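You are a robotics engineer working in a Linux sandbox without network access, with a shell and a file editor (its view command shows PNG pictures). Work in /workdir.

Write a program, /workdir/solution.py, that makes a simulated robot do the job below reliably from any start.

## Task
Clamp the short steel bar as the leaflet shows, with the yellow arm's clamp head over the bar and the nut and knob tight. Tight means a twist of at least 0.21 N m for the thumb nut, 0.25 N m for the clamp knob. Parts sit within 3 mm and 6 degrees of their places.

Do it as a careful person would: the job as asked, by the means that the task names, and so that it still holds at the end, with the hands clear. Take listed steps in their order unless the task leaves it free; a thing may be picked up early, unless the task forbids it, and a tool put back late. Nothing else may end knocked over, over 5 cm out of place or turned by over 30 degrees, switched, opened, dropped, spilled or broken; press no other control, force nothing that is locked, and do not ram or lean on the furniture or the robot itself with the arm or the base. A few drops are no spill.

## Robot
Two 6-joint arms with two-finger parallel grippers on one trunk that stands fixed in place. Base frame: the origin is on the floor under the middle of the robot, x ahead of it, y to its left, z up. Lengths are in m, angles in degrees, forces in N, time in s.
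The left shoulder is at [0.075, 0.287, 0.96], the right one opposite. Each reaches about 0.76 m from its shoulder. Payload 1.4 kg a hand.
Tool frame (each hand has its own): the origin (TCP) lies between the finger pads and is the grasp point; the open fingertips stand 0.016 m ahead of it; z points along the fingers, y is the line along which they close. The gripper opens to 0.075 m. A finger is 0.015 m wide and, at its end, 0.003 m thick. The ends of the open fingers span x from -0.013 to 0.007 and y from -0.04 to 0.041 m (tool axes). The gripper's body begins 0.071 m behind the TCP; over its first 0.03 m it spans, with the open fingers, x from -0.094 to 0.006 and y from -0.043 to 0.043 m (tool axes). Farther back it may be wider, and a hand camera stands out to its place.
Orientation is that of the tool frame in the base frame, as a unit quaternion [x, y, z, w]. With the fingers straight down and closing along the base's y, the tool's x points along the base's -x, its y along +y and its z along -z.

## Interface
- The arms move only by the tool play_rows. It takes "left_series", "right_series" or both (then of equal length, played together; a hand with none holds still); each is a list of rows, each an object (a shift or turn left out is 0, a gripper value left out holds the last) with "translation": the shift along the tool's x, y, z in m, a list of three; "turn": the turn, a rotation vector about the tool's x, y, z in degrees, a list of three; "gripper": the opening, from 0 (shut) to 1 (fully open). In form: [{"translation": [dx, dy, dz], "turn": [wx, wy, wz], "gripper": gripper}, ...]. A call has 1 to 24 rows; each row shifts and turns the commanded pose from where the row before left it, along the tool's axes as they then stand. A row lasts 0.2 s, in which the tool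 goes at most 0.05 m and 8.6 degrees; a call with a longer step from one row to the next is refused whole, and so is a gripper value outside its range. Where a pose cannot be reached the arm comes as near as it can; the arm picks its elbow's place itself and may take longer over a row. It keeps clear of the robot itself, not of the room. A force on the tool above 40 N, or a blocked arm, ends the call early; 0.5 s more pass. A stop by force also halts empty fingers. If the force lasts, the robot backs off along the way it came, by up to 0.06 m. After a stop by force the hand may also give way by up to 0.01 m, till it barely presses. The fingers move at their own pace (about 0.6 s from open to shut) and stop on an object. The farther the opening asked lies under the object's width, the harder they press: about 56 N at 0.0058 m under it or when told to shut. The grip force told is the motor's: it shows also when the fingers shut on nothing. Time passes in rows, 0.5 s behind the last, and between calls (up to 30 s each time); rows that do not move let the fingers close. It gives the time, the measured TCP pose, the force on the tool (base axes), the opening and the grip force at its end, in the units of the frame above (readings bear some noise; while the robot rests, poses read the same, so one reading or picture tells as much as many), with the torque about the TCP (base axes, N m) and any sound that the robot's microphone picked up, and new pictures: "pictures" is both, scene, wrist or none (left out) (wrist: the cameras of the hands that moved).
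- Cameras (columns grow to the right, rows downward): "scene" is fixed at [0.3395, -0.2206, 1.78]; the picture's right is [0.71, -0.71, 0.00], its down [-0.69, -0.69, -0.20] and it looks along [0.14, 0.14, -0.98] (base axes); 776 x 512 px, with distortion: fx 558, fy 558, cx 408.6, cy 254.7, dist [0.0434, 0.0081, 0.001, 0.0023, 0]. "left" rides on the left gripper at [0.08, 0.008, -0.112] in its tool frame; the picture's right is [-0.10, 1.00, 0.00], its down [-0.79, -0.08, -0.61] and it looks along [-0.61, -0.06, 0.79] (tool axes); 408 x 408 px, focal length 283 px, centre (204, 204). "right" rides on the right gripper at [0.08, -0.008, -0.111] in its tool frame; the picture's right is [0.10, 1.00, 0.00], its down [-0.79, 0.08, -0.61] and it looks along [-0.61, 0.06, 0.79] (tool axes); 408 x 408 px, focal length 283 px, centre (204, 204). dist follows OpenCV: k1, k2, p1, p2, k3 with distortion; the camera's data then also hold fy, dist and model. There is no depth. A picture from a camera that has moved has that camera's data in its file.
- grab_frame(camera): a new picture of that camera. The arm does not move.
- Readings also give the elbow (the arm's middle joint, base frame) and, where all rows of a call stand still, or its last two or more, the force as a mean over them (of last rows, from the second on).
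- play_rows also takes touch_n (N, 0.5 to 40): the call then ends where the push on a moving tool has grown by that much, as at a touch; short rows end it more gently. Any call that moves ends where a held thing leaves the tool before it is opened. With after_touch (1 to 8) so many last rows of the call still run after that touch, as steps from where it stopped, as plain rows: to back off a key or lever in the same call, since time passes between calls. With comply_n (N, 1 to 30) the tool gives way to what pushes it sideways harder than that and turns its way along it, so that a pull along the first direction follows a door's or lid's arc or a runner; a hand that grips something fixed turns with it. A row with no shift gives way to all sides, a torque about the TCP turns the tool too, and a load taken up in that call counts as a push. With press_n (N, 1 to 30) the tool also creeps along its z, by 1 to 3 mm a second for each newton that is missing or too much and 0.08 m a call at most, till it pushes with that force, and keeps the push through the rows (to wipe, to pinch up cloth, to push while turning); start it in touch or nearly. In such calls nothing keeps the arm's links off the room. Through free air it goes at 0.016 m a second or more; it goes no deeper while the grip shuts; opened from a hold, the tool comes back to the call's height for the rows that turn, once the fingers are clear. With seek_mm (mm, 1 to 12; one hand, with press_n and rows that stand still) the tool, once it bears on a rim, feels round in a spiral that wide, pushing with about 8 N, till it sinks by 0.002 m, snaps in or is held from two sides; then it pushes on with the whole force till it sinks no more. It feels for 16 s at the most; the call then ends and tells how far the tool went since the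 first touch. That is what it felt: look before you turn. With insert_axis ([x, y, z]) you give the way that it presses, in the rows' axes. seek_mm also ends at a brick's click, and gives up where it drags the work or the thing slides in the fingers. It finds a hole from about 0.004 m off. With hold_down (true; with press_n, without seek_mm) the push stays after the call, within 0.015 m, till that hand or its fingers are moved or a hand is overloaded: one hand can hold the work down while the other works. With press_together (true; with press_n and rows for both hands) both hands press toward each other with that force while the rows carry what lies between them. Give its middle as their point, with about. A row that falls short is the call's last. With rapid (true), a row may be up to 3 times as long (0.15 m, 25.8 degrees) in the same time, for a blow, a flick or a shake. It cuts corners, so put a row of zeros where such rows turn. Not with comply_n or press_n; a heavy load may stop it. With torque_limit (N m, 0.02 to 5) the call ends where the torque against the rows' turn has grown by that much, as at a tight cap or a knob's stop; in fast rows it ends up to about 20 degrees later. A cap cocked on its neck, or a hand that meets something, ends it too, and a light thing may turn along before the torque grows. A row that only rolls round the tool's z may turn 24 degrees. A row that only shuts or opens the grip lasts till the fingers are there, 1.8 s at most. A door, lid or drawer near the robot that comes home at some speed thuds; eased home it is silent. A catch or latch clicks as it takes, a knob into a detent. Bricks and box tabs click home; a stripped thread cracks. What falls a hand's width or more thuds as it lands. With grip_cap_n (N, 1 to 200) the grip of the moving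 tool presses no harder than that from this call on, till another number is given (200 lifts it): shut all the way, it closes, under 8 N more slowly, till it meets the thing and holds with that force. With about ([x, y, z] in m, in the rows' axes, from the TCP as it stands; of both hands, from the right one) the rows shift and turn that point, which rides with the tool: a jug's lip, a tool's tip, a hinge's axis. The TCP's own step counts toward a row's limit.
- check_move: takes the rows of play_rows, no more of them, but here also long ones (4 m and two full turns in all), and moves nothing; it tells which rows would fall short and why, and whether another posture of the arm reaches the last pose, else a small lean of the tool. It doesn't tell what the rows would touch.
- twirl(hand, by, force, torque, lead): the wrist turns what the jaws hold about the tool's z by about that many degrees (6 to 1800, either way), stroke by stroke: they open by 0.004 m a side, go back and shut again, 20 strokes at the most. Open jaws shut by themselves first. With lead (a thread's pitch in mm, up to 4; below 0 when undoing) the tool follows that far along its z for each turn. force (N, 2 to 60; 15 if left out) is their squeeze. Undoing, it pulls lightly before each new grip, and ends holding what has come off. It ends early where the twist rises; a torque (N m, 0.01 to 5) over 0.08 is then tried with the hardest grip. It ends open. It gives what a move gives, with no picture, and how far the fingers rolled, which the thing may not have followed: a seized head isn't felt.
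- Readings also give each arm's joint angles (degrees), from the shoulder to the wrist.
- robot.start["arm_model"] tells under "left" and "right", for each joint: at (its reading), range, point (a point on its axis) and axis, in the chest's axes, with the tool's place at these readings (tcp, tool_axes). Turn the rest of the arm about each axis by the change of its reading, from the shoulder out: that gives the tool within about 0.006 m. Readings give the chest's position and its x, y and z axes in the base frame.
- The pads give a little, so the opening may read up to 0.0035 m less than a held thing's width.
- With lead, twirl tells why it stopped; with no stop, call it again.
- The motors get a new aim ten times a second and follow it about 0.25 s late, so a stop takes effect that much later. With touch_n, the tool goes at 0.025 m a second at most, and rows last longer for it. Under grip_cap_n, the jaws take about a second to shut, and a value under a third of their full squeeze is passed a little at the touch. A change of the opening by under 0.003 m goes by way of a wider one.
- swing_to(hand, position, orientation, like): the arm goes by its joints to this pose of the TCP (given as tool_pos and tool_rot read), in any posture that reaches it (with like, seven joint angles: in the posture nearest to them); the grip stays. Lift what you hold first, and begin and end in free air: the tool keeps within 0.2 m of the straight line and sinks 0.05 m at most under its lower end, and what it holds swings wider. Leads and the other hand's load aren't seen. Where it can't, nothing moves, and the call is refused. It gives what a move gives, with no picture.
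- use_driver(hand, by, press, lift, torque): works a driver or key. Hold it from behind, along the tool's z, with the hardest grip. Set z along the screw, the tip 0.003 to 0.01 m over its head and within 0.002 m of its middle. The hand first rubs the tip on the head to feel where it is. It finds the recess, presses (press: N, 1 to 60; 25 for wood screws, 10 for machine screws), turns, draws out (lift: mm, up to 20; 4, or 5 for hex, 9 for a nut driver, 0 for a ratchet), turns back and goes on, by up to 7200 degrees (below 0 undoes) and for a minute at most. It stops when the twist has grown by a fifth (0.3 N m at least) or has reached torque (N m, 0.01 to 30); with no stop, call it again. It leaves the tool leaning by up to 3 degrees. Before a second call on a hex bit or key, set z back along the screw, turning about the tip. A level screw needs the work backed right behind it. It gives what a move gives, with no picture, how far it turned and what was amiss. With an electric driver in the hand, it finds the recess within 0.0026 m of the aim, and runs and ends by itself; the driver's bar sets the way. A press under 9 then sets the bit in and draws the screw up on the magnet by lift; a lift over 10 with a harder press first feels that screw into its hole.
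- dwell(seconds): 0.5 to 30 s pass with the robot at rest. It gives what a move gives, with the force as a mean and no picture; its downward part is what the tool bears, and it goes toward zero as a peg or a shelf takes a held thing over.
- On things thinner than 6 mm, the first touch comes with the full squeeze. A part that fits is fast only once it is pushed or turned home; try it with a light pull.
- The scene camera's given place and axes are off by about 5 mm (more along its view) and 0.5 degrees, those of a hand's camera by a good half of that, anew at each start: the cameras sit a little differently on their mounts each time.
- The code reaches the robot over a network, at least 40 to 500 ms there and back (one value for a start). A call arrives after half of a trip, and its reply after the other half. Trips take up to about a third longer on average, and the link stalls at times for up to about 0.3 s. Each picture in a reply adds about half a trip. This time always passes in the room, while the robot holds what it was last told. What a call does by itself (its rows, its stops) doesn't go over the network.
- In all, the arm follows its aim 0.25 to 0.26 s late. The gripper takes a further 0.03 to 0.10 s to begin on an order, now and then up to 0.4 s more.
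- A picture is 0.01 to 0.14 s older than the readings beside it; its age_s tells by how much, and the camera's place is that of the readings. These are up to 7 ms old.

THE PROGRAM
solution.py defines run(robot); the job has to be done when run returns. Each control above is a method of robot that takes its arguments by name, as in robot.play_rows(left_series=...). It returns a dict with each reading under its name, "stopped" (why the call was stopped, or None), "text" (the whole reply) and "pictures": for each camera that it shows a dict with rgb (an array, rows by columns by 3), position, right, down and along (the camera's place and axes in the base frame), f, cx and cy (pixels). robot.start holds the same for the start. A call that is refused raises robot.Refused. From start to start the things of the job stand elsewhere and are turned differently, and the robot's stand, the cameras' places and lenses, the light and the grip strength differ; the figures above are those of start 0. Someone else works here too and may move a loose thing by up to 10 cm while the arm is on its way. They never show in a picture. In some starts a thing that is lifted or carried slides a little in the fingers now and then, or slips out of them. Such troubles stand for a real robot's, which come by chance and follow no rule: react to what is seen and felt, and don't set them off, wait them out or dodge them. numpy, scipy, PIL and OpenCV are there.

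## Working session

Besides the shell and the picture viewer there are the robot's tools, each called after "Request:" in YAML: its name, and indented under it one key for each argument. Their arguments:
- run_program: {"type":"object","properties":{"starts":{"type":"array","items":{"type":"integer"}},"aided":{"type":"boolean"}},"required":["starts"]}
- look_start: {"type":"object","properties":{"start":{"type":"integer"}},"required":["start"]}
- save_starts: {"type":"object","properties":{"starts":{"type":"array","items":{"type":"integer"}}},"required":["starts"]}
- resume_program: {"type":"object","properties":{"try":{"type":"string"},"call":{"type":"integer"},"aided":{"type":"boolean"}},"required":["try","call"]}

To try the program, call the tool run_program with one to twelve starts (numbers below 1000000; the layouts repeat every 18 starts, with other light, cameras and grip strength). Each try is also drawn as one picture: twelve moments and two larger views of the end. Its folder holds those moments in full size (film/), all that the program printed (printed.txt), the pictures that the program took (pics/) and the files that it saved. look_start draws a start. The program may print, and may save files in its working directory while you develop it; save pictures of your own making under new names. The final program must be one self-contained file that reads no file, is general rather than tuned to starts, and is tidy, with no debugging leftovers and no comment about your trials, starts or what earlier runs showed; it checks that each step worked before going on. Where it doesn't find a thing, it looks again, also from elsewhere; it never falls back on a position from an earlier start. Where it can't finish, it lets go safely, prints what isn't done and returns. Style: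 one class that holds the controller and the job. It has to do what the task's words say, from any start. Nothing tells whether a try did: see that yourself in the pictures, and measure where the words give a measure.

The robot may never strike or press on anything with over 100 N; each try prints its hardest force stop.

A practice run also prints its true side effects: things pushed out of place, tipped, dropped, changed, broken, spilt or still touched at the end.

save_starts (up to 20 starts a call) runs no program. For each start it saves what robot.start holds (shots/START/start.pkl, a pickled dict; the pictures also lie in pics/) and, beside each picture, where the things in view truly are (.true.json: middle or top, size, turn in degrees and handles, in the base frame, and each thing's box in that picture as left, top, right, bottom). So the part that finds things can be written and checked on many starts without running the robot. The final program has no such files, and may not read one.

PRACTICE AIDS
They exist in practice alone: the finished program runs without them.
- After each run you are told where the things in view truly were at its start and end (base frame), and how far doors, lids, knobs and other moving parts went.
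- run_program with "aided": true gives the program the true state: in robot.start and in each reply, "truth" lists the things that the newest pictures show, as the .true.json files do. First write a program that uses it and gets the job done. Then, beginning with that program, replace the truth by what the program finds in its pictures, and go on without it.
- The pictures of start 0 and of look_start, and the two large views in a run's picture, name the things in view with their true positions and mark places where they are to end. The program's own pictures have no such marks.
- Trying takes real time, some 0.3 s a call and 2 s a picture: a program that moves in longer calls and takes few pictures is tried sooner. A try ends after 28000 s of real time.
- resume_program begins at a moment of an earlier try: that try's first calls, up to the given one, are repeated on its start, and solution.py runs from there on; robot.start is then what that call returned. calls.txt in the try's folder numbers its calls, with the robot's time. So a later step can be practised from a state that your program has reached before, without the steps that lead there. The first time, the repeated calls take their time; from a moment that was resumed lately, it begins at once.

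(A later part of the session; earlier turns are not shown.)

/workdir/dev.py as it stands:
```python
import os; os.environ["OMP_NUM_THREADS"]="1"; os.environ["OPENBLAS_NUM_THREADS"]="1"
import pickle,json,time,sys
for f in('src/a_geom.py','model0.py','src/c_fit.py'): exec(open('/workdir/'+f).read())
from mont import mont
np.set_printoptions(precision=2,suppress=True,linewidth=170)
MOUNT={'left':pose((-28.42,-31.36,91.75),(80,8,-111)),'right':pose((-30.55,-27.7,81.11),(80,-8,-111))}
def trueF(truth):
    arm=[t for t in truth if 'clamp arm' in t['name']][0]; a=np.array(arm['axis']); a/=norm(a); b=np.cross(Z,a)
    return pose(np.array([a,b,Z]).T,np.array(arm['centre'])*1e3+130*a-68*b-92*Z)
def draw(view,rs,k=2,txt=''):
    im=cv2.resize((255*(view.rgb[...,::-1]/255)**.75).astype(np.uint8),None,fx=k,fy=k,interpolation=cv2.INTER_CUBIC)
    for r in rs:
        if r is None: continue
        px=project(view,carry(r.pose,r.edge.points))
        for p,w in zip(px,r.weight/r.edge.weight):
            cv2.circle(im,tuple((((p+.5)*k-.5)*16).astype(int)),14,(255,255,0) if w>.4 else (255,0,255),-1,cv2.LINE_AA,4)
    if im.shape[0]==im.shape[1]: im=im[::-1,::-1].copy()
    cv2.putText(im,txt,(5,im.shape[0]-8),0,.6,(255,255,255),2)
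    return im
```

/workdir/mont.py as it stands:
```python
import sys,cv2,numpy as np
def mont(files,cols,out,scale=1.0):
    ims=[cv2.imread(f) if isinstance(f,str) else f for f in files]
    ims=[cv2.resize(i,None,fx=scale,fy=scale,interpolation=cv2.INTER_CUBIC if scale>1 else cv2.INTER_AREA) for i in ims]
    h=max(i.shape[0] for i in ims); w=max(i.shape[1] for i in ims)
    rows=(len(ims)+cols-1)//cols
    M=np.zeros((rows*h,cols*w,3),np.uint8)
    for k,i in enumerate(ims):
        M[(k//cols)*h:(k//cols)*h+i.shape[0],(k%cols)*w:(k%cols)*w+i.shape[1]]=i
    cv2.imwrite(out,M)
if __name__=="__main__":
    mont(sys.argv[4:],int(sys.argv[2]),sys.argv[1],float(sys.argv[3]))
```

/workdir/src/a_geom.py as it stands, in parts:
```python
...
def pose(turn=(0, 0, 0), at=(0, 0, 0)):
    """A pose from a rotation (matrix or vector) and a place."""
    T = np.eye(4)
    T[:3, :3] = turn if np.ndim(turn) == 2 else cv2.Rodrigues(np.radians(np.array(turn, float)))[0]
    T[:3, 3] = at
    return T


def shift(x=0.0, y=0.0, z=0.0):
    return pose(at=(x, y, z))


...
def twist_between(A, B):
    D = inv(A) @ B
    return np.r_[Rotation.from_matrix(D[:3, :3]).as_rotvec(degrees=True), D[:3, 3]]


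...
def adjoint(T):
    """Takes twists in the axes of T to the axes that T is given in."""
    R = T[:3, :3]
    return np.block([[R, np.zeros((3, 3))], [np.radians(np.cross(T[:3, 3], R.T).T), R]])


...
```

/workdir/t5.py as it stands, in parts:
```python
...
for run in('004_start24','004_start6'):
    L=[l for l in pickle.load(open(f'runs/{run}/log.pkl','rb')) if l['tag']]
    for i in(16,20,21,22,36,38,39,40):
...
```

View /workdir/v/a.png

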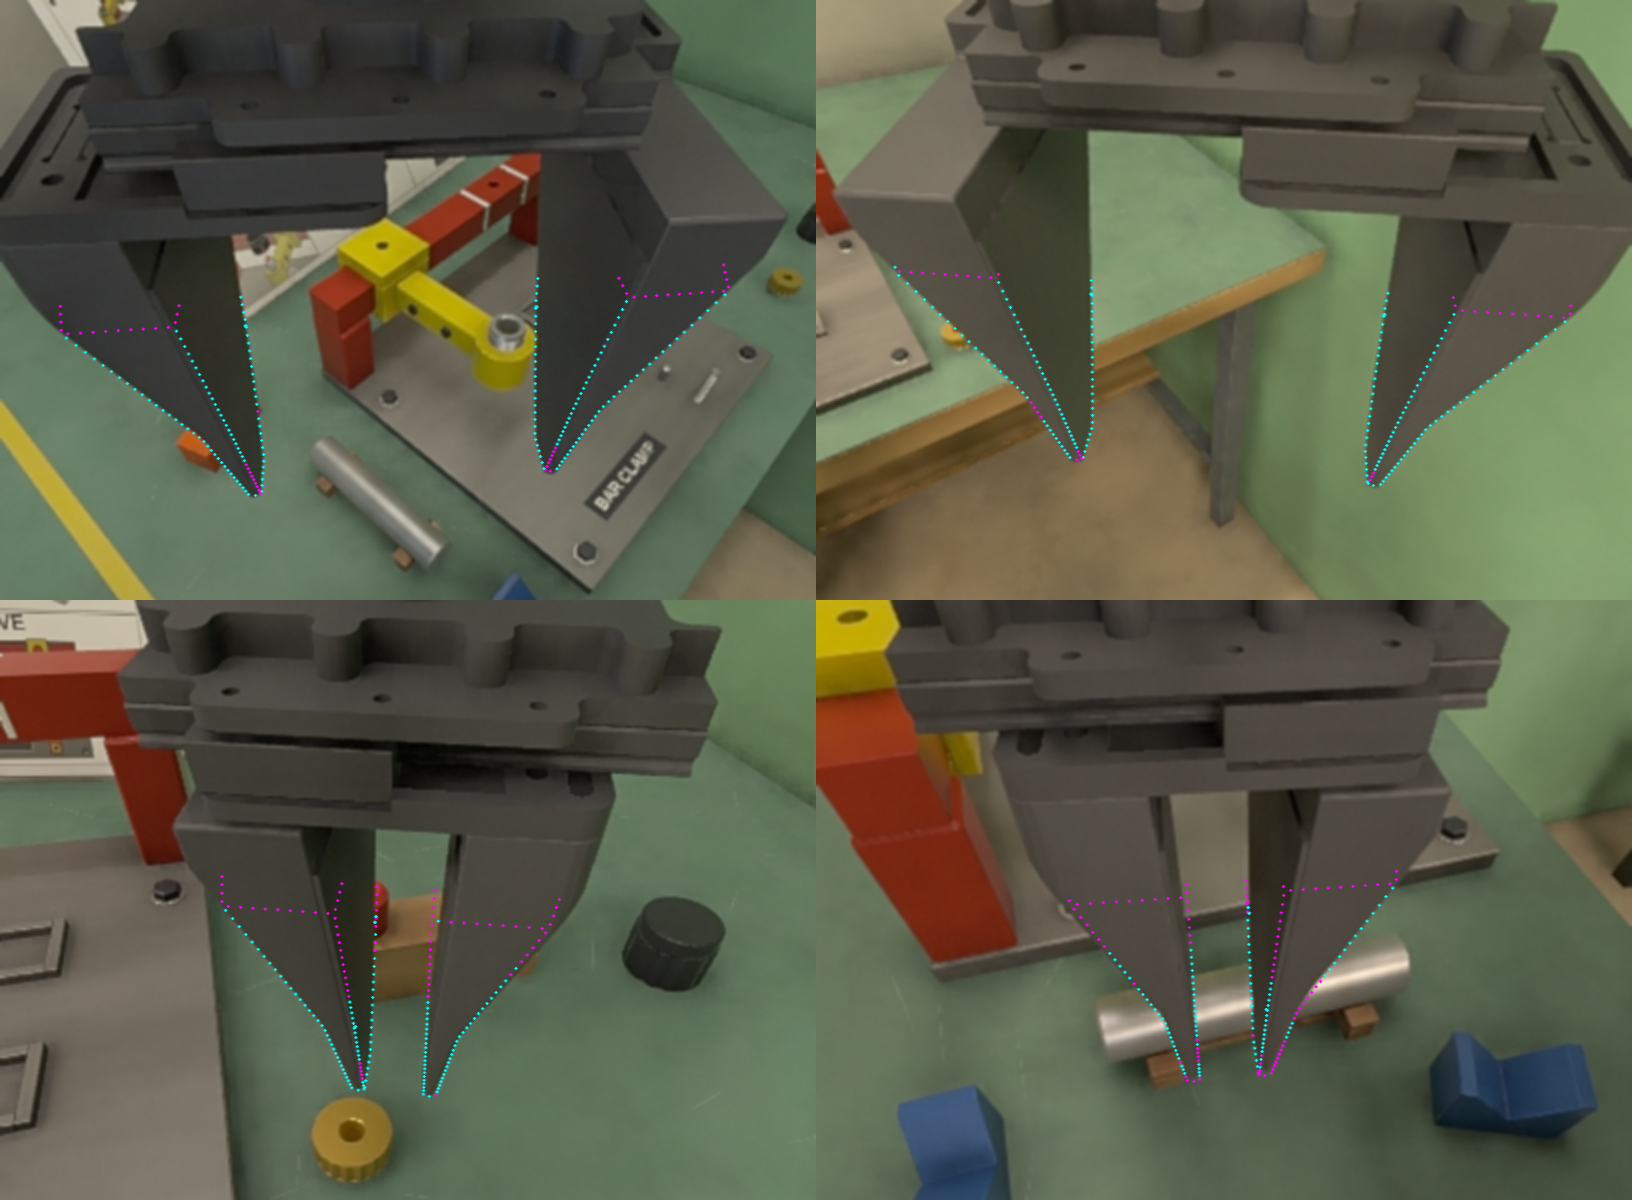

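```bash
cd /workdir && cat > src/d_arm.py <<'E'
# ---------------------------------------------------------------- an arm's geometry

AXES = np.array([Z, Y, Y, Y, X, Z])
LINKS = np.array([(20, 0, 0), (0, 0, 264), (0, 0, 252.25), (0, 0, 73.7), (0, 0, 0), (44, 0, 166.4)])
RANGES = np.array([(-140, 140), (-85, 115), (0, 158), (-72, 99), (-85, 85), (-115, 115)])


def frames(angles):
    """From the shoulder: the frame of each joint and, last, that of the tool."""
    chain = [np.eye(4)]
    for axis, angle, link in zip(AXES, angles, LINKS):
        chain.append(chain[-1] @ pose(axis * angle) @ pose(at=link))
    return np.array(chain)


def angles_for(T):
    """The joint angles for tool poses given from the shoulder; a pose out of reach gives a straight elbow."""
    x, z = T[..., :3, 0], T[..., :3, 2]
    wrist = T[..., :3, 3] - T[..., :3, :3] @ LINKS[5]
    swing = np.arctan2(wrist[..., 1], wrist[..., 0])
    out = np.stack([np.cos(swing), np.sin(swing), 0 * swing], -1)
    pitch = np.arctan2((z * out).sum(-1), z[..., 2]) % (2 * np.pi)
    upper, fore, short = LINKS[1:4, 2]
    r = (wrist * out).sum(-1) - LINKS[0, 0] - short * np.sin(pitch)
    h = wrist[..., 2] - short * np.cos(pitch)
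    elbow = np.arccos(np.clip((r * r + h * h - upper ** 2 - fore ** 2) / (2 * upper * fore), -1, 1))
    lift = np.arctan2(r, h) - np.arctan2(fore * np.sin(elbow), upper + fore * np.cos(elbow))
    unrolled = np.cos(pitch)[..., None] * out - np.sin(pitch)[..., None] * Z
    return np.degrees(np.stack([swing, lift, elbow, pitch - lift - elbow, np.arcsin(np.cross(z, out)[..., 2]),
                                np.arctan2((np.cross(unrolled, x) * z).sum(-1), (unrolled * x).sum(-1))], -1))


def jacobian(chain):
    """The twist of the tool for a degree of each joint."""
    tool = inv(chain[-1])
    return np.array([adjoint(tool @ joint)[:, :3] @ axis for joint, axis in zip(chain, AXES)]).T


def rows_between(A, B):
    twist = twist_between(A, B)
    return {"turn": twist[:3].tolist(), "translation": (twist[3:] / 1000).tolist()}
E
sed -i "s#'src/c_fit.py')#'src/c_fit.py','src/d_arm.py')#" dev.py
cat > solution.py <<'E'
import sys; sys.path.insert(0,'/workdir')
from dev import *
def run(robot):
    h='right'; B=shift(60,-300,960); log=[]
    def told(r): return inv(B)@pose(Rotation.from_quat(r[h+'_tool_rot']).as_matrix(),np.array(r[h+'_tool_pos'])*1e3)
    def swing(q):
        T=B@frames(q)[-1]; return robot.swing_to(hand=h,position=(T[:3,3]/1e3).tolist(),orientation=Rotation.from_matrix(T[:3,:3]).as_quat().tolist())
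    rng=np.random.default_rng(0); band=np.array([.5,1.3,1.3,.7,.4,.6])
    for q0,n in(([-15,40,66,60,0,0],1),([-15,40,66,60,0,0],3),([-20,55,35,55,10,20],2)):
        q0=np.array(q0,float); r=swing(q0); cmd=q0.copy(); q=angles_for(told(r)); print(q,r[h+'_joint angles'])
        for i in range(60):
            A=rng.uniform(-1.7,1.7,6)*band-0.15*(q-q0); new=q+A
            t0=r['clock']; r=robot.play_rows(right_series=[rows_between(frames(cmd)[-1],frames(new)[-1])]+[{}]*(n-1),pictures='none'); 
            q2=angles_for(told(r)); log.append(dict(n=n,q=q,q2=q2,cmd0=cmd,cmd=new,dt=r['clock']-t0,j=r[h+'_joint angles'],F=r[h+'_wrist_force'],M=r[h+'_moment'])); cmd=new; q=q2
    pickle.dump(log,open('log.pkl','wb'))
E
python -c "
from dev import *
q=np.array([-15,40,66,60,12,30.]);print(angles_for(frames(q)[-1]))
st=pickle.load(open('shots/6/start.pkl','rb'))
for h,s in(('left',1),('right',-1)): print(angles_for(inv(shift(60,300*s,960))@pose(Rotation.from_quat(st[h+'_tool_rot']).as_matrix(),np.array(st[h+'_tool_pos'])*1e3)),st[h+'_joint angles'])
"
```

```text
[-15.  40.  66.  60.  12.  30.]
[-29.58  13.21  70.97  95.49   0.34 -29.47] [29.5, 13.3, 0.0, 84.6, 81.8, 89.6, 29.4]
[-30.25   5.75  80.2   93.75   0.75 -30.14] [-30.3, 5.8, 0.0, 93.9, 80.1, 90.7, -30.1]
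```

Request:
run_program:
  starts: [6,24]
  aided: true

```text
start 6: the program ran to its end; ended at 185 s after 183 calls; force stops 0; side effects: none; picture: runs/008_start6/film.png
truly, at the start (base frame, m): vee block middle [0.229, 0.135, 0.755], turned 22.0 degrees; vee block middle [0.381, 0.255, 0.755], turned -44.0 degrees; end stop middle [0.32, 0.312, 0.753], turned -50.0 degrees; short steel bar middle [0.326, 0.148, 0.76], turned -45.0 degrees; index pin middle [0.601, -0.141, 0.767], turned -45.0 degrees; small ram middle [0.644, -0.184, 0.776], turned -45.0 degrees; thumb nut middle [0.523, -0.185, 0.748], turned 153.0 degrees; clamp knob middle [0.688, -0.262, 0.754], turned 59.0 degrees; small clamp arm middle [0.447, 0.108, 0.832], slid to 0.0 (shut 0.0, open 0.164); leaflet middle [0.657, 0.298, 0.873], turned -55.0 degrees
truly, at the end (base frame, m): vee block middle [0.229, 0.135, 0.755], turned 22.0 degrees; vee block middle [0.381, 0.255, 0.755], turned -44.0 degrees; end stop middle [0.32, 0.312, 0.753], turned -50.0 degrees; short steel bar middle [0.326, 0.148, 0.76], turned -45.0 degrees; index pin middle [0.601, -0.141, 0.767], turned -45.0 degrees; small ram middle [0.644, -0.184, 0.776], turned -45.0 degrees; thumb nut middle [0.523, -0.185, 0.748], turned 153.0 degrees; clamp knob middle [0.688, -0.262, 0.754], turned 59.0 degrees; small clamp arm middle [0.447, 0.108, 0.832], slid to 0.0 (shut 0.0, open 0.164); leaflet middle [0.657, 0.298, 0.873], turned -55.0 degrees
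truly, parts that move: small clamp arm slides from 0 (shut) to 164 (open) mm: 0 at the start, 0 to 0 on the way, 0 at the end
[-15.12  39.53  66.61  60.74   0.18  -0.44] [-15.1, 39.5, 0.0, 80.4, 47.0, 90.2, -0.5]
[-14.71  40.96  66.71  59.72   0.     0.08] [-14.7, 40.9, 0.0, 80.5, 46.0, 90.0, 0.1]
[-19.75  54.11  35.81  55.14   9.71  19.62] [-19.7, 54.0, 0.0, 49.7, 41.2, 99.8, 19.6]

start 24: the program ran to its end; ended at 181 s after 183 calls; force stops 0; side effects: none; picture: runs/008_start24/film.png
truly, at the start (base frame, m): vee block middle [0.229, 0.135, 0.755], turned 22.0 degrees; vee block middle [0.381, 0.255, 0.755], turned -44.0 degrees; end stop middle [0.32, 0.312, 0.753], turned -50.0 degrees; short steel bar middle [0.326, 0.148, 0.76], turned -45.0 degrees; index pin middle [0.601, -0.141, 0.767], turned -45.0 degrees; small ram middle [0.643, -0.184, 0.776], turned -45.0 degrees; thumb nut middle [0.523, -0.185, 0.748], turned 153.0 degrees; clamp knob middle [0.687, -0.263, 0.754], turned 59.0 degrees; small clamp arm middle [0.447, 0.108, 0.832], slid to 0.0 (shut 0.0, open 0.164); leaflet middle [0.657, 0.298, 0.873], turned -55.0 degrees
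truly, at the end (base frame, m): vee block middle [0.229, 0.135, 0.755], turned 22.0 degrees; vee block middle [0.381, 0.255, 0.755], turned -44.0 degrees; end stop middle [0.32, 0.312, 0.753], turned -50.0 degrees; short steel bar middle [0.326, 0.148, 0.76], turned -45.0 degrees; index pin middle [0.601, -0.141, 0.767], turned -45.0 degrees; small ram middle [0.643, -0.184, 0.776], turned -45.0 degrees; thumb nut middle [0.523, -0.185, 0.748], turned 153.0 degrees; clamp knob middle [0.687, -0.263, 0.754], turned 59.0 degrees; small clamp arm middle [0.447, 0.108, 0.832], slid to 0.0 (shut 0.0, open 0.164); leaflet middle [0.657, 0.298, 0.873], turned -55.0 degrees
truly, parts that move: small clamp arm slides from 0 (shut) to 164 (open) mm: 0 at the start, 0 to 0 on the way, 0 at the end
[-15.08  39.43  66.53  60.64   0.49  -0.45] [-15.1, 39.4, 0.0, 80.2, 47.0, 90.5, -0.5]
[-14.92  41.28  65.98  60.13  -0.18  -0.34] [-14.9, 41.3, 0.0, 79.7, 46.5, 89.8, -0.3]
[-19.77  54.09  35.85  55.02   9.31  19.56] [-19.8, 54.2, 0.0, 49.4, 41.4, 99.3, 19.6]
```

```bash
cd /workdir && cat > t6.py <<'E'
from dev import *
try:
    import matplotlib; matplotlib.use('Agg'); import matplotlib.pyplot as plt
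except Exception as e: print(e)
rows=[]
for run in('008_start6','008_start24'):
    L=pickle.load(open(f'runs/{run}/log.pkl','rb'))
    for b in range(3):
        l=L[60*b:60*b+60]
        for j in range(6):
            im=np.full((290,290,3),255,np.uint8); s=[.5,1.3,1.3,.7,.4,.6][j]; k=75/s
            for t in np.arange(-3,3.1,.5):
                cv2.line(im,(int(145+t*k),0),(int(145+t*k),290),(220,220,220) if t else (100,100,100)); cv2.line(im,(0,int(145+t*k)),(290,int(145+t*k)),(220,220,220) if t else (100,100,100))
            for x in l:
                A=(x['cmd']-x['q'])[j]; m=(x['q2']-x['q'])[j]; pre=(x['cmd0']-x['q'])[j]
                cv2.circle(im,(int(145+A*k),int(145-m*k)),2,(0,0,255) if pre>0 else (255,0,0),-1)
            cv2.putText(im,'%s n%d j%d dt%.1f'%(run[9:],l[0]['n'],j,np.mean([x['dt'] for x in l])),(5,15),0,.5,(0,0,0))
            rows.append(im)
mont(rows,6,'v/a.png')
E
python t6.py
```

```text
No module named 'matplotlib'
```

View /workdir/v/a.png

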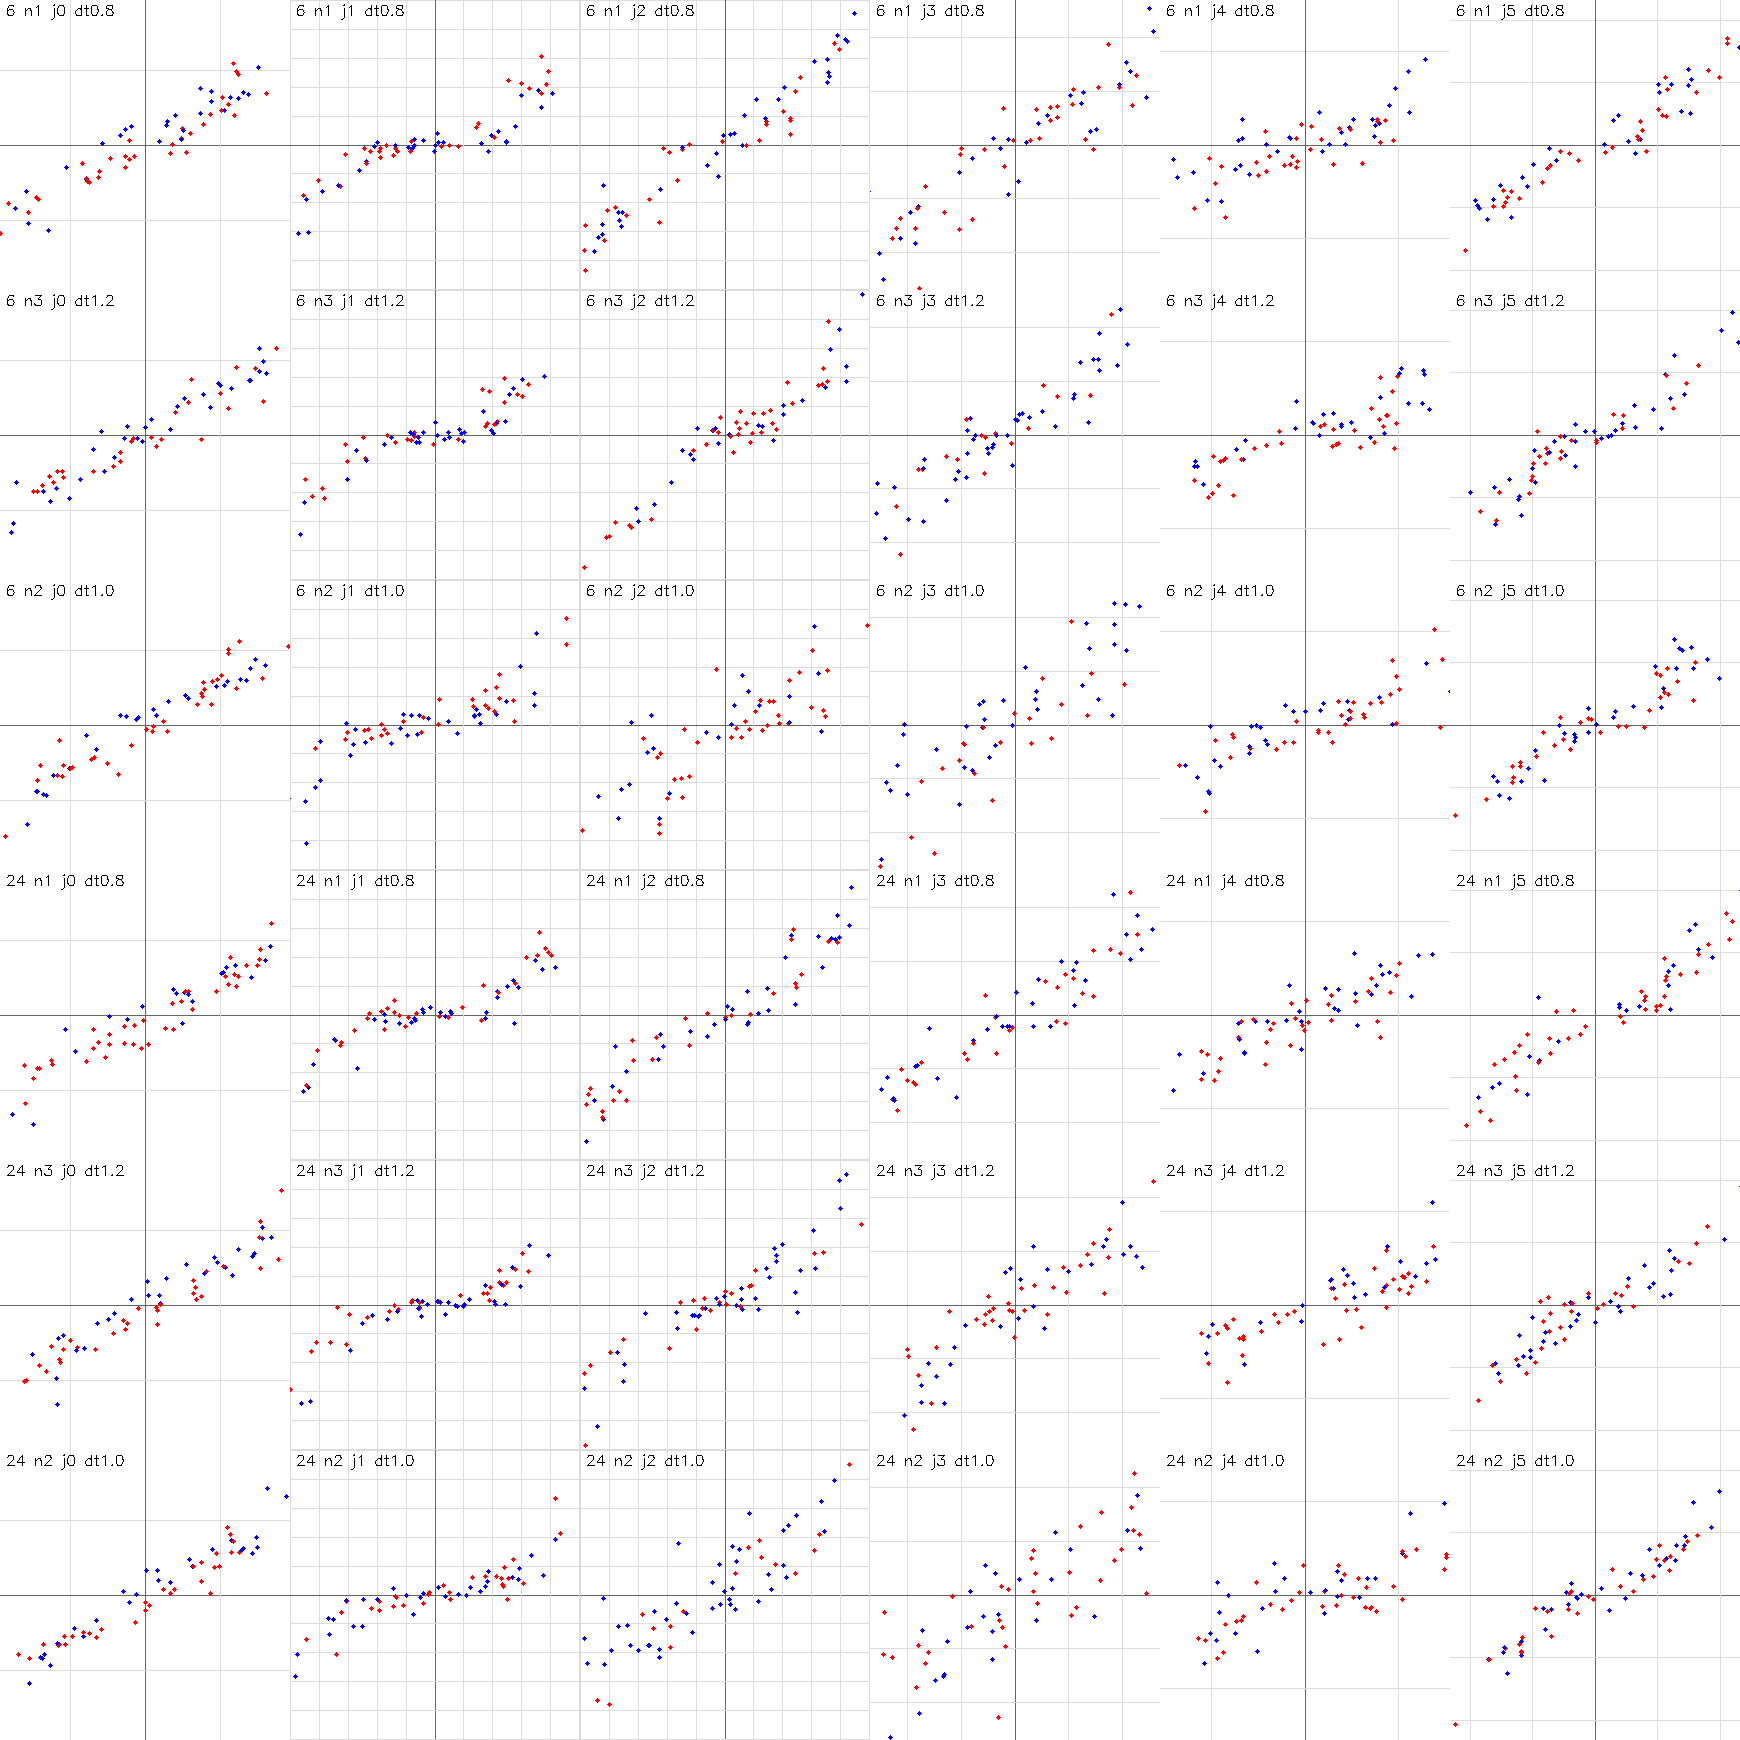

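```bash
cd /workdir && cat > t6.py <<'E'
from dev import *
for b in range(3):
    l=[]
    for run in('008_start6','008_start24'):
        L=pickle.load(open(f'runs/{run}/log.pkl','rb')); l+=L[60*b+1:60*b+60]
    A=np.array([x['cmd']-x['q'] for x in l]); m=np.array([x['q2']-x['q'] for x in l]); P=np.array([x['cmd0']-x['q'] for x in l])
    dz=lambda A,b:A-np.clip(A,-b,b)
    F=np.c_[A,dz(A[:,1],.9),dz(A[:,2],1.2),P,np.ones(len(A))]
    W=np.linalg.lstsq(F,m,rcond=None)[0]; print(W.T); r=m-F@W; print('res',r.std(0)); J=jacobian(frames(l[0]['q'])); T=frames(l[0]['q'])[-1]
    print('cart',(r@J[3:].T).std(0)); print(np.corrcoef(r.T)[1:4,1:4].ravel())
E
python t6.py
```

```text
[[ 0.55  0.01 -0.   -0.    0.02  0.   -0.    0.04 -0.15 -0.01  0.03  0.02  0.11 -0.01 -0.01]
 [-0.01  0.13 -0.01  0.01  0.1   0.02  0.67 -0.02 -0.01  0.09  0.15  0.1   0.01  0.05  0.09]
 [-0.03 -0.08  0.56  0.04 -0.12  0.02  0.17  0.48 -0.18 -0.03 -0.02  0.02 -0.01  0.07  0.08]
 [ 0.01  0.01 -0.02  0.67  0.14  0.04 -0.07  0.    0.13  0.06  0.09  0.03 -0.09 -0.02 -0.02]
 [-0.02  0.01 -0.01 -0.    0.39  0.   -0.03  0.02 -0.08 -0.01  0.02  0.06 -0.1   0.07 -0.  ]
 [ 0.05  0.04  0.01  0.01 -0.02  0.62 -0.06 -0.01 -0.17 -0.03  0.03  0.05  0.07 -0.08 -0.02]]
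res [0.09 0.18 0.29 0.21 0.09 0.14]
cart [1.3  0.76 1.14]
[ 1.   -0.47  0.36 -0.47  1.   -0.7   0.36 -0.7   1.  ]
[[ 0.58 -0.01  0.02  0.01 -0.1  -0.01 -0.03 -0.08 -0.09  0.01  0.01 -0.01 -0.02 -0.1  -0.01]
 [ 0.08  0.16 -0.   -0.05  0.02  0.01  0.64  0.03 -0.01  0.12  0.05 -0.01  0.03  0.04  0.05]
 [ 0.04 -0.03  0.51  0.08 -0.16 -0.04  0.05  0.51  0.24 -0.07  0.05  0.35  0.02 -0.08  0.03]
 [-0.03 -0.03 -0.01  0.69  0.16  0.02  0.05  0.07 -0.1   0.07 -0.03 -0.23  0.1  -0.04  0.02]
 [-0.01 -0.02 -0.01 -0.02  0.35  0.02  0.03  0.02 -0.02  0.02  0.01  0.01 -0.09 -0.07 -0.01]
 [-0.   -0.01  0.01  0.01 -0.09  0.62 -0.04 -0.01 -0.05  0.03 -0.01  0.    0.02 -0.02  0.  ]]
res [0.08 0.18 0.32 0.23 0.09 0.12]
cart [1.31 0.6  1.08]
[ 1.   -0.55  0.55 -0.55  1.   -0.78  0.55 -0.78  1.  ]
[[ 0.58  0.01 -0.01  0.01 -0.07  0.01  0.    0.01 -0.1  -0.02  0.02  0.03  0.05 -0.   -0.01]
 [ 0.03  0.08 -0.03 -0.06 -0.16 -0.04  0.67  0.04 -0.17  0.07  0.12 -0.03  0.05  0.03  0.1 ]
 [ 0.04  0.01  0.53  0.07  0.23 -0.01 -0.03  0.41 -0.07 -0.05 -0.24  0.22  0.18 -0.14  0.01]
 [-0.01 -0.01 -0.01  0.64 -0.07 -0.05  0.01 -0.01  0.13  0.04  0.18 -0.02 -0.    0.07  0.01]
 [-0.02 -0.03 -0.    0.01  0.37 -0.    0.04  0.01  0.04 -0.01 -0.01 -0.   -0.07 -0.03 -0.01]
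 [ 0.08 -0.01  0.01 -0.   -0.01  0.61  0.06  0.01  0.07 -0.01  0.01 -0.02 -0.01 -0.04 -0.  ]]
res [0.08 0.24 0.46 0.31 0.1  0.11]
cart [1.92 0.79 1.52]
[ 1.   -0.57  0.51 -0.57  1.   -0.82  0.51 -0.82  1.  ]
```

```bash
cd /workdir && cat > solution.py <<'E'
import sys; sys.path.insert(0,'/workdir')
from dev import *
def run(robot):
    sys.stdout=open('out.txt','w')
    h='right'; B=shift(60,-300,960); log=[]
    def told(r): return inv(B)@pose(Rotation.from_quat(r[h+'_tool_rot']).as_matrix(),np.array(r[h+'_tool_pos'])*1e3)
    def swing(q):
        T=B@frames(q)[-1]; return robot.swing_to(hand=h,position=(T[:3,3]/1e3).tolist(),orientation=Rotation.from_matrix(T[:3,:3]).as_quat().tolist())
    rng=np.random.default_rng(0); slope=np.array([.57,.15,.55,.66,.37,.6]); knee=np.array([.9,.9,1.2,1,.6,.7])
    for q0,n,gain in(([-15,40,66,60,0,0],1,.8),([-15,40,66,60,0,0],1,.5),([-15,40,66,60,0,0],3,.7),([-20,55,35,55,10,20],1,.7)):
        q0=np.array(q0,float); r=swing(q0); cmd=q0.copy(); q=angles_for(told(r)); print(q0,n,gain)
        for k in range(5):
            T=shift(*rng.uniform(-5,5,3))@frames(q0)[-1]; qt=angles_for(T); s=''
            for i in range(8):
                d=gain*(qt-q); soft=np.clip(d,-slope*knee,slope*knee); A=soft/slope+d-soft
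                new=q+A
                r=robot.play_rows(right_series=[rows_between(frames(cmd)[-1],frames(new)[-1])]+[{}]*(n-1),pictures='none'); 
                q2=angles_for(told(r)); log.append(dict(n=n,q=q,q2=q2,cmd0=cmd,cmd=new,j=r[h+'_joint angles'],F=r[h+'_wrist_force'],M=r[h+'_moment'])); cmd=new; q=q2
                s+='%4.1f %4.1f %4.1f |'%tuple(told(r)[:3,3]-T[:3,3])
            print(s,q-qt)
    pickle.dump(log,open('log.pkl','wb')); sys.stdout.close(); sys.stdout=sys.__stdout__
E
```

```text
(no output)
```

Request:
run_program:
  starts: [24]
  aided: true

```text
start 24: the program ran to its end; ended at 146 s after 164 calls; force stops 0; side effects: none; picture: runs/009_start24/film.png
truly, at the start (base frame, m): vee block middle [0.229, 0.135, 0.755], turned 22.0 degrees; vee block middle [0.381, 0.255, 0.755], turned -44.0 degrees; end stop middle [0.32, 0.312, 0.753], turned -50.0 degrees; short steel bar middle [0.326, 0.148, 0.76], turned -45.0 degrees; index pin middle [0.601, -0.141, 0.767], turned -45.0 degrees; small ram middle [0.643, -0.184, 0.776], turned -45.0 degrees; thumb nut middle [0.523, -0.185, 0.748], turned 153.0 degrees; clamp knob middle [0.687, -0.263, 0.754], turned 59.0 degrees; small clamp arm middle [0.447, 0.108, 0.832], slid to 0.0 (shut 0.0, open 0.164); leaflet middle [0.657, 0.298, 0.873], turned -55.0 degrees
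truly, at the end (base frame, m): vee block middle [0.229, 0.135, 0.755], turned 22.0 degrees; vee block middle [0.381, 0.255, 0.755], turned -44.0 degrees; end stop middle [0.32, 0.312, 0.753], turned -50.0 degrees; short steel bar middle [0.326, 0.148, 0.76], turned -45.0 degrees; index pin middle [0.601, -0.141, 0.767], turned -45.0 degrees; small ram middle [0.643, -0.184, 0.776], turned -45.0 degrees; thumb nut middle [0.523, -0.185, 0.748], turned 153.0 degrees; clamp knob middle [0.687, -0.263, 0.754], turned 59.0 degrees; small clamp arm middle [0.447, 0.108, 0.832], slid to 0.0 (shut 0.0, open 0.164); leaflet middle [0.657, 0.298, 0.873], turned -55.0 degrees
truly, parts that move: small clamp arm slides from 0 (shut) to 164 (open) mm: 0 at the start, 0 to 0 on the way, 0 at the end
```

```bash
cd /workdir && cat runs/009*/out.txt
```

```text
[-15.  40.  66.  60.   0.   0.] 1 0.8
-2.6  0.8  0.9 |-2.6  0.0 -1.2 |-0.5  0.7  0.2 |-0.6  0.4  0.2 |-0.6  0.3  0.2 |-0.6  0.3  0.2 |-0.6  0.3  0.2 |-0.6  0.3  0.1 | [ 0.08 -0.08  0.12  0.04  0.15 -0.  ]
-0.6 -1.0 -2.6 |-0.8 -1.0  0.3 |-0.6 -0.9 -0.1 |-0.8 -0.1 -0.4 |-0.8 -0.2 -0.5 |-0.8 -0.2 -0.5 |-0.8 -0.2 -0.5 |-0.8 -0.2 -0.5 | [-0.   -0.05  0.21 -0.08  0.14  0.03]
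-3.4  0.0  0.8 |-2.0 -0.5  0.3 |-1.1 -0.7 -1.3 |-1.1 -1.2 -0.6 |-0.8 -1.2 -0.8 |-1.0 -0.8 -0.6 |-0.9 -1.2 -0.8 |-0.4 -0.6 -0.4 | [-0.06  0.17 -0.2   0.23  0.01 -0.13]
-0.8 -1.1  1.7 |-0.8 -1.0  1.7 |-0.8 -1.0  1.7 |-0.8 -1.0  1.6 |-0.8 -0.9  1.6 |-0.9 -0.9  1.5 |-0.9 -0.9  1.5 |-0.9 -0.8  1.4 | [-0.14 -0.47  0.5  -0.27 -0.05 -0.08]
-2.0  1.4 -2.9 | 0.2  0.9 -1.1 |-0.2  1.0 -0.7 |-0.2  1.0 -0.7 |-0.2  1.0 -0.7 |-0.1  0.9 -0.7 |-0.5  0.7 -0.5 |-0.6  1.5 -1.2 | [ 0.17 -0.06  0.38 -0.23  0.07  0.21]
[-15.  40.  66.  60.   0.   0.] 1 0.5
 0.0 -2.1 -3.9 |-1.2 -1.1 -2.7 |-1.2 -1.1 -2.7 |-1.0 -1.1 -2.3 |-1.0 -1.0 -2.3 |-1.0 -1.0 -2.3 |-1.0 -1.0 -2.2 |-1.0 -0.9 -2.2 | [-0.16  0.42 -0.21  0.25 -0.09 -0.22]
-0.1  2.2  2.1 |-1.3  1.1 -1.4 |-0.4  0.9 -0.7 |-0.7  0.9 -0.8 |-0.8  0.9 -0.5 |-1.3  1.1 -0.4 |-1.3  1.0 -0.4 |-1.3  0.9 -0.5 | [ 0.04  0.01  0.08  0.25 -0.03  0.21]
 0.0 -0.7 -6.5 | 0.1 -0.6 -6.4 | 0.1 -0.6 -6.3 | 0.1 -0.6 -6.3 | 0.1 -0.6 -6.2 | 0.1 -0.6 -6.2 | 0.2 -0.6 -6.1 | 0.0 -0.6 -6.1 | [-0.08  0.99 -0.27 -0.15 -0.06 -0.15]
-2.8  0.6 -5.3 | 0.0  0.4 -1.3 |-0.1  0.1 -1.3 |-0.1  0.0 -1.3 |-0.2 -0.1 -1.2 |-0.2 -0.1 -1.3 |-0.2  0.1 -1.3 |-0.1  0.4 -1.3 | [ 0.   -0.08  0.44 -0.48 -0.13 -0.04]
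-3.1 -1.3  0.3 |-2.6 -1.1  0.0 |-3.0 -1.0 -1.4 |-2.9 -0.9 -1.3 |-2.9 -0.9 -1.3 |-2.9 -0.9 -1.3 |-2.8 -0.9 -1.4 |-2.8 -0.8 -1.3 | [-0.21 -0.18  0.6  -0.09 -0.12 -0.26]
[-15.  40.  66.  60.   0.   0.] 3 0.7
-1.1  0.7 -0.7 |-1.0  1.0 -0.5 |-0.7  0.3 -0.2 |-0.6  0.2 -0.2 |-0.5  0.2 -0.1 |-0.4  0.7 -0.1 |-0.5  0.2 -0.0 |-0.4  0.2 -0.0 | [-0.02  0.    0.    0.1  -0.09  0.04]
-0.6 -0.1 -1.4 |-0.8 -0.0 -1.6 |-1.7 -0.2 -1.3 |-1.6 -0.3 -1.2 |-1.5 -0.0 -1.0 |-1.4  0.1 -1.0 |-1.4  0.1 -1.0 |-1.4  0.1 -1.0 | [-0.06  0.06  0.11  0.16 -0.07 -0.  ]
 0.8 -1.7 -4.0 | 0.2 -1.6 -3.2 | 0.2 -1.6 -3.2 | 0.2 -1.5 -3.1 | 0.2 -1.5 -3.0 | 0.2 -1.5 -3.0 | 0.1 -1.7 -3.0 |-0.1 -1.4 -2.9 | [-0.24  0.58 -0.31  0.08 -0.23 -0.16]
 0.6  0.0  1.1 | 0.6  0.2  1.1 | 0.6  0.2  1.1 | 0.6  0.2  1.1 | 0.5  0.2  1.1 | 0.5  0.2  1.1 | 0.5  0.2  1.1 | 0.5  0.2  1.1 | [ 0.06  0.22 -0.64  0.63  0.06  0.1 ]
-1.4  1.5 -0.0 |-1.7  1.7 -0.9 |-1.6  1.7 -0.8 |-0.4  1.4  0.4 |-0.5  1.2  0.1 |-0.5  1.2  0.1 |-0.5  1.1 -0.0 |-0.5  1.1 -0.0 | [ 0.11 -0.18  0.31 -0.15  0.05  0.27]
[-20.  55.  35.  55.  10.  20.] 1 0.7
-1.5  3.1  0.5 | 0.0  2.8  0.2 | 0.1  2.8  0.4 | 1.3  2.0  0.3 | 1.0  1.6  1.1 | 0.9  1.6  0.9 | 0.9  1.5  0.9 | 0.9  1.5  0.8 | [ 0.14 -0.14  0.14 -0.19 -0.13 -0.14]
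 1.1  0.1 -7.9 |-0.9  1.0 -6.3 |-0.9  1.0 -6.3 |-0.8  1.0 -6.2 |-1.0  0.5 -6.3 |-0.7  0.5 -5.6 |-0.8 -0.3 -4.0 |-0.8  0.0 -4.1 | [-0.08  0.68 -0.6   0.6  -0.18 -0.  ]
-1.5  0.8 -1.4 |-1.3  0.8 -1.4 |-1.0  0.3 -0.5 |-1.0  0.2 -0.4 |-1.3 -0.5 -0.3 |-0.8  0.4 -0.4 |-1.4 -0.6  0.1 |-1.6 -0.0 -4.0 | [-0.11 -0.05  0.88 -0.54 -0.22 -0.13]
-0.4  1.3  0.4 |-0.6  1.5 -0.6 |-0.6  1.4 -0.5 |-0.6  1.4 -0.5 |-0.6  1.3 -0.5 |-0.5  1.3 -0.4 |-0.5  1.3 -0.4 |-0.5  1.2 -0.4 | [ 0.11 -0.41  0.86 -0.48  0.1   0.27]
-1.7  0.1  0.5 |-0.1 -0.6  0.5 |-0.1 -0.1  1.8 | 0.2  0.0  1.8 |-0.8  0.7 -3.4 |-0.8  0.1 -0.4 |-0.8  0.5 -0.5 |-0.7  0.5 -0.6 | [ 0.02 -0.06  0.17  0.08  0.01  0.08]
```

```bash
cd /workdir && cat > solution.py <<'E'
import sys; sys.path.insert(0,'/workdir')
from dev import *
def run(robot):
    sys.stdout=open('out.txt','w')
    h='right'; B=shift(60,-300,960); log=[]
    def told(r): return inv(B)@pose(Rotation.from_quat(r[h+'_tool_rot']).as_matrix(),np.array(r[h+'_tool_pos'])*1e3)
    def swing(q):
        T=B@frames(q)[-1]; return robot.swing_to(hand=h,position=(T[:3,3]/1e3).tolist(),orientation=Rotation.from_matrix(T[:3,:3]).as_quat().tolist())
    rng=np.random.default_rng(0); band=np.array([.4,1.1,1.1,.5,.3,.5])
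    for q0,n,amp,kp,ki in(([-15,40,66,60,0,0],4,.1,1.5,.4),([-15,40,66,60,0,0],4,.5,1.2,.4),([-15,40,66,60,0,0],4,1.,.9,.3),([-15,40,66,60,0,0],2,.5,1.5,.4)):
        q0=np.array(q0,float); r=swing(q0); cmd=q0.copy(); q=angles_for(told(r)); print(q0,n,amp,kp,ki)
        for k in range(4):
            T=shift(*rng.uniform(-5,5,3))@frames(q0)[-1]; qt=angles_for(T); s=''; I=0
            for i in range(7):
                d=qt-q; new=q+kp*d+I; I=I+ki*d*(i>0)
                seq=[cmd]+[new+amp*band*(-1)**j for j in range(n-1)]+[new]
                r=robot.play_rows(right_series=[rows_between(frames(a)[-1],frames(b)[-1]) for a,b in zip(seq,seq[1:])],pictures='none'); 
                q2=angles_for(told(r)); log.append(dict(n=n,amp=amp,q=q,q2=q2,cmd0=cmd,cmd=new,j=r[h+'_joint angles'],F=r[h+'_wrist_force'],M=r[h+'_moment'])); cmd=new; q=q2
                s+='%4.1f %4.1f %4.1f |'%tuple(told(r)[:3,3]-T[:3,3])
            print(s,q-qt)
    pickle.dump(log,open('log.pkl','wb')); sys.stdout.close(); sys.stdout=sys.__stdout__
E
```

```text
(no output)
```

Request:
run_program:
  starts: [24]
  aided: true

```text
start 24: the program ran to its end; ended at 149 s after 116 calls; force stops 0; side effects: none; picture: runs/010_start24/film.png
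truly, at the start (base frame, m): vee block middle [0.229, 0.135, 0.755], turned 22.0 degrees; vee block middle [0.381, 0.255, 0.755], turned -44.0 degrees; end stop middle [0.32, 0.312, 0.753], turned -50.0 degrees; short steel bar middle [0.326, 0.148, 0.76], turned -45.0 degrees; index pin middle [0.601, -0.141, 0.767], turned -45.0 degrees; small ram middle [0.643, -0.184, 0.776], turned -45.0 degrees; thumb nut middle [0.523, -0.185, 0.748], turned 153.0 degrees; clamp knob middle [0.687, -0.263, 0.754], turned 59.0 degrees; small clamp arm middle [0.447, 0.108, 0.832], slid to 0.0 (shut 0.0, open 0.164); leaflet middle [0.657, 0.298, 0.873], turned -55.0 degrees
truly, at the end (base frame, m): vee block middle [0.229, 0.135, 0.755], turned 22.0 degrees; vee block middle [0.381, 0.255, 0.755], turned -44.0 degrees; end stop middle [0.32, 0.312, 0.753], turned -50.0 degrees; short steel bar middle [0.326, 0.148, 0.76], turned -45.0 degrees; index pin middle [0.601, -0.141, 0.767], turned -45.0 degrees; small ram middle [0.643, -0.184, 0.776], turned -45.0 degrees; thumb nut middle [0.523, -0.185, 0.748], turned 153.0 degrees; clamp knob middle [0.687, -0.263, 0.754], turned 59.0 degrees; small clamp arm middle [0.447, 0.108, 0.832], slid to 0.0 (shut 0.0, open 0.164); leaflet middle [0.657, 0.298, 0.873], turned -55.0 degrees
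truly, parts that move: small clamp arm slides from 0 (shut) to 164 (open) mm: 0 at the start, 0 to 0 on the way, 0 at the end
```

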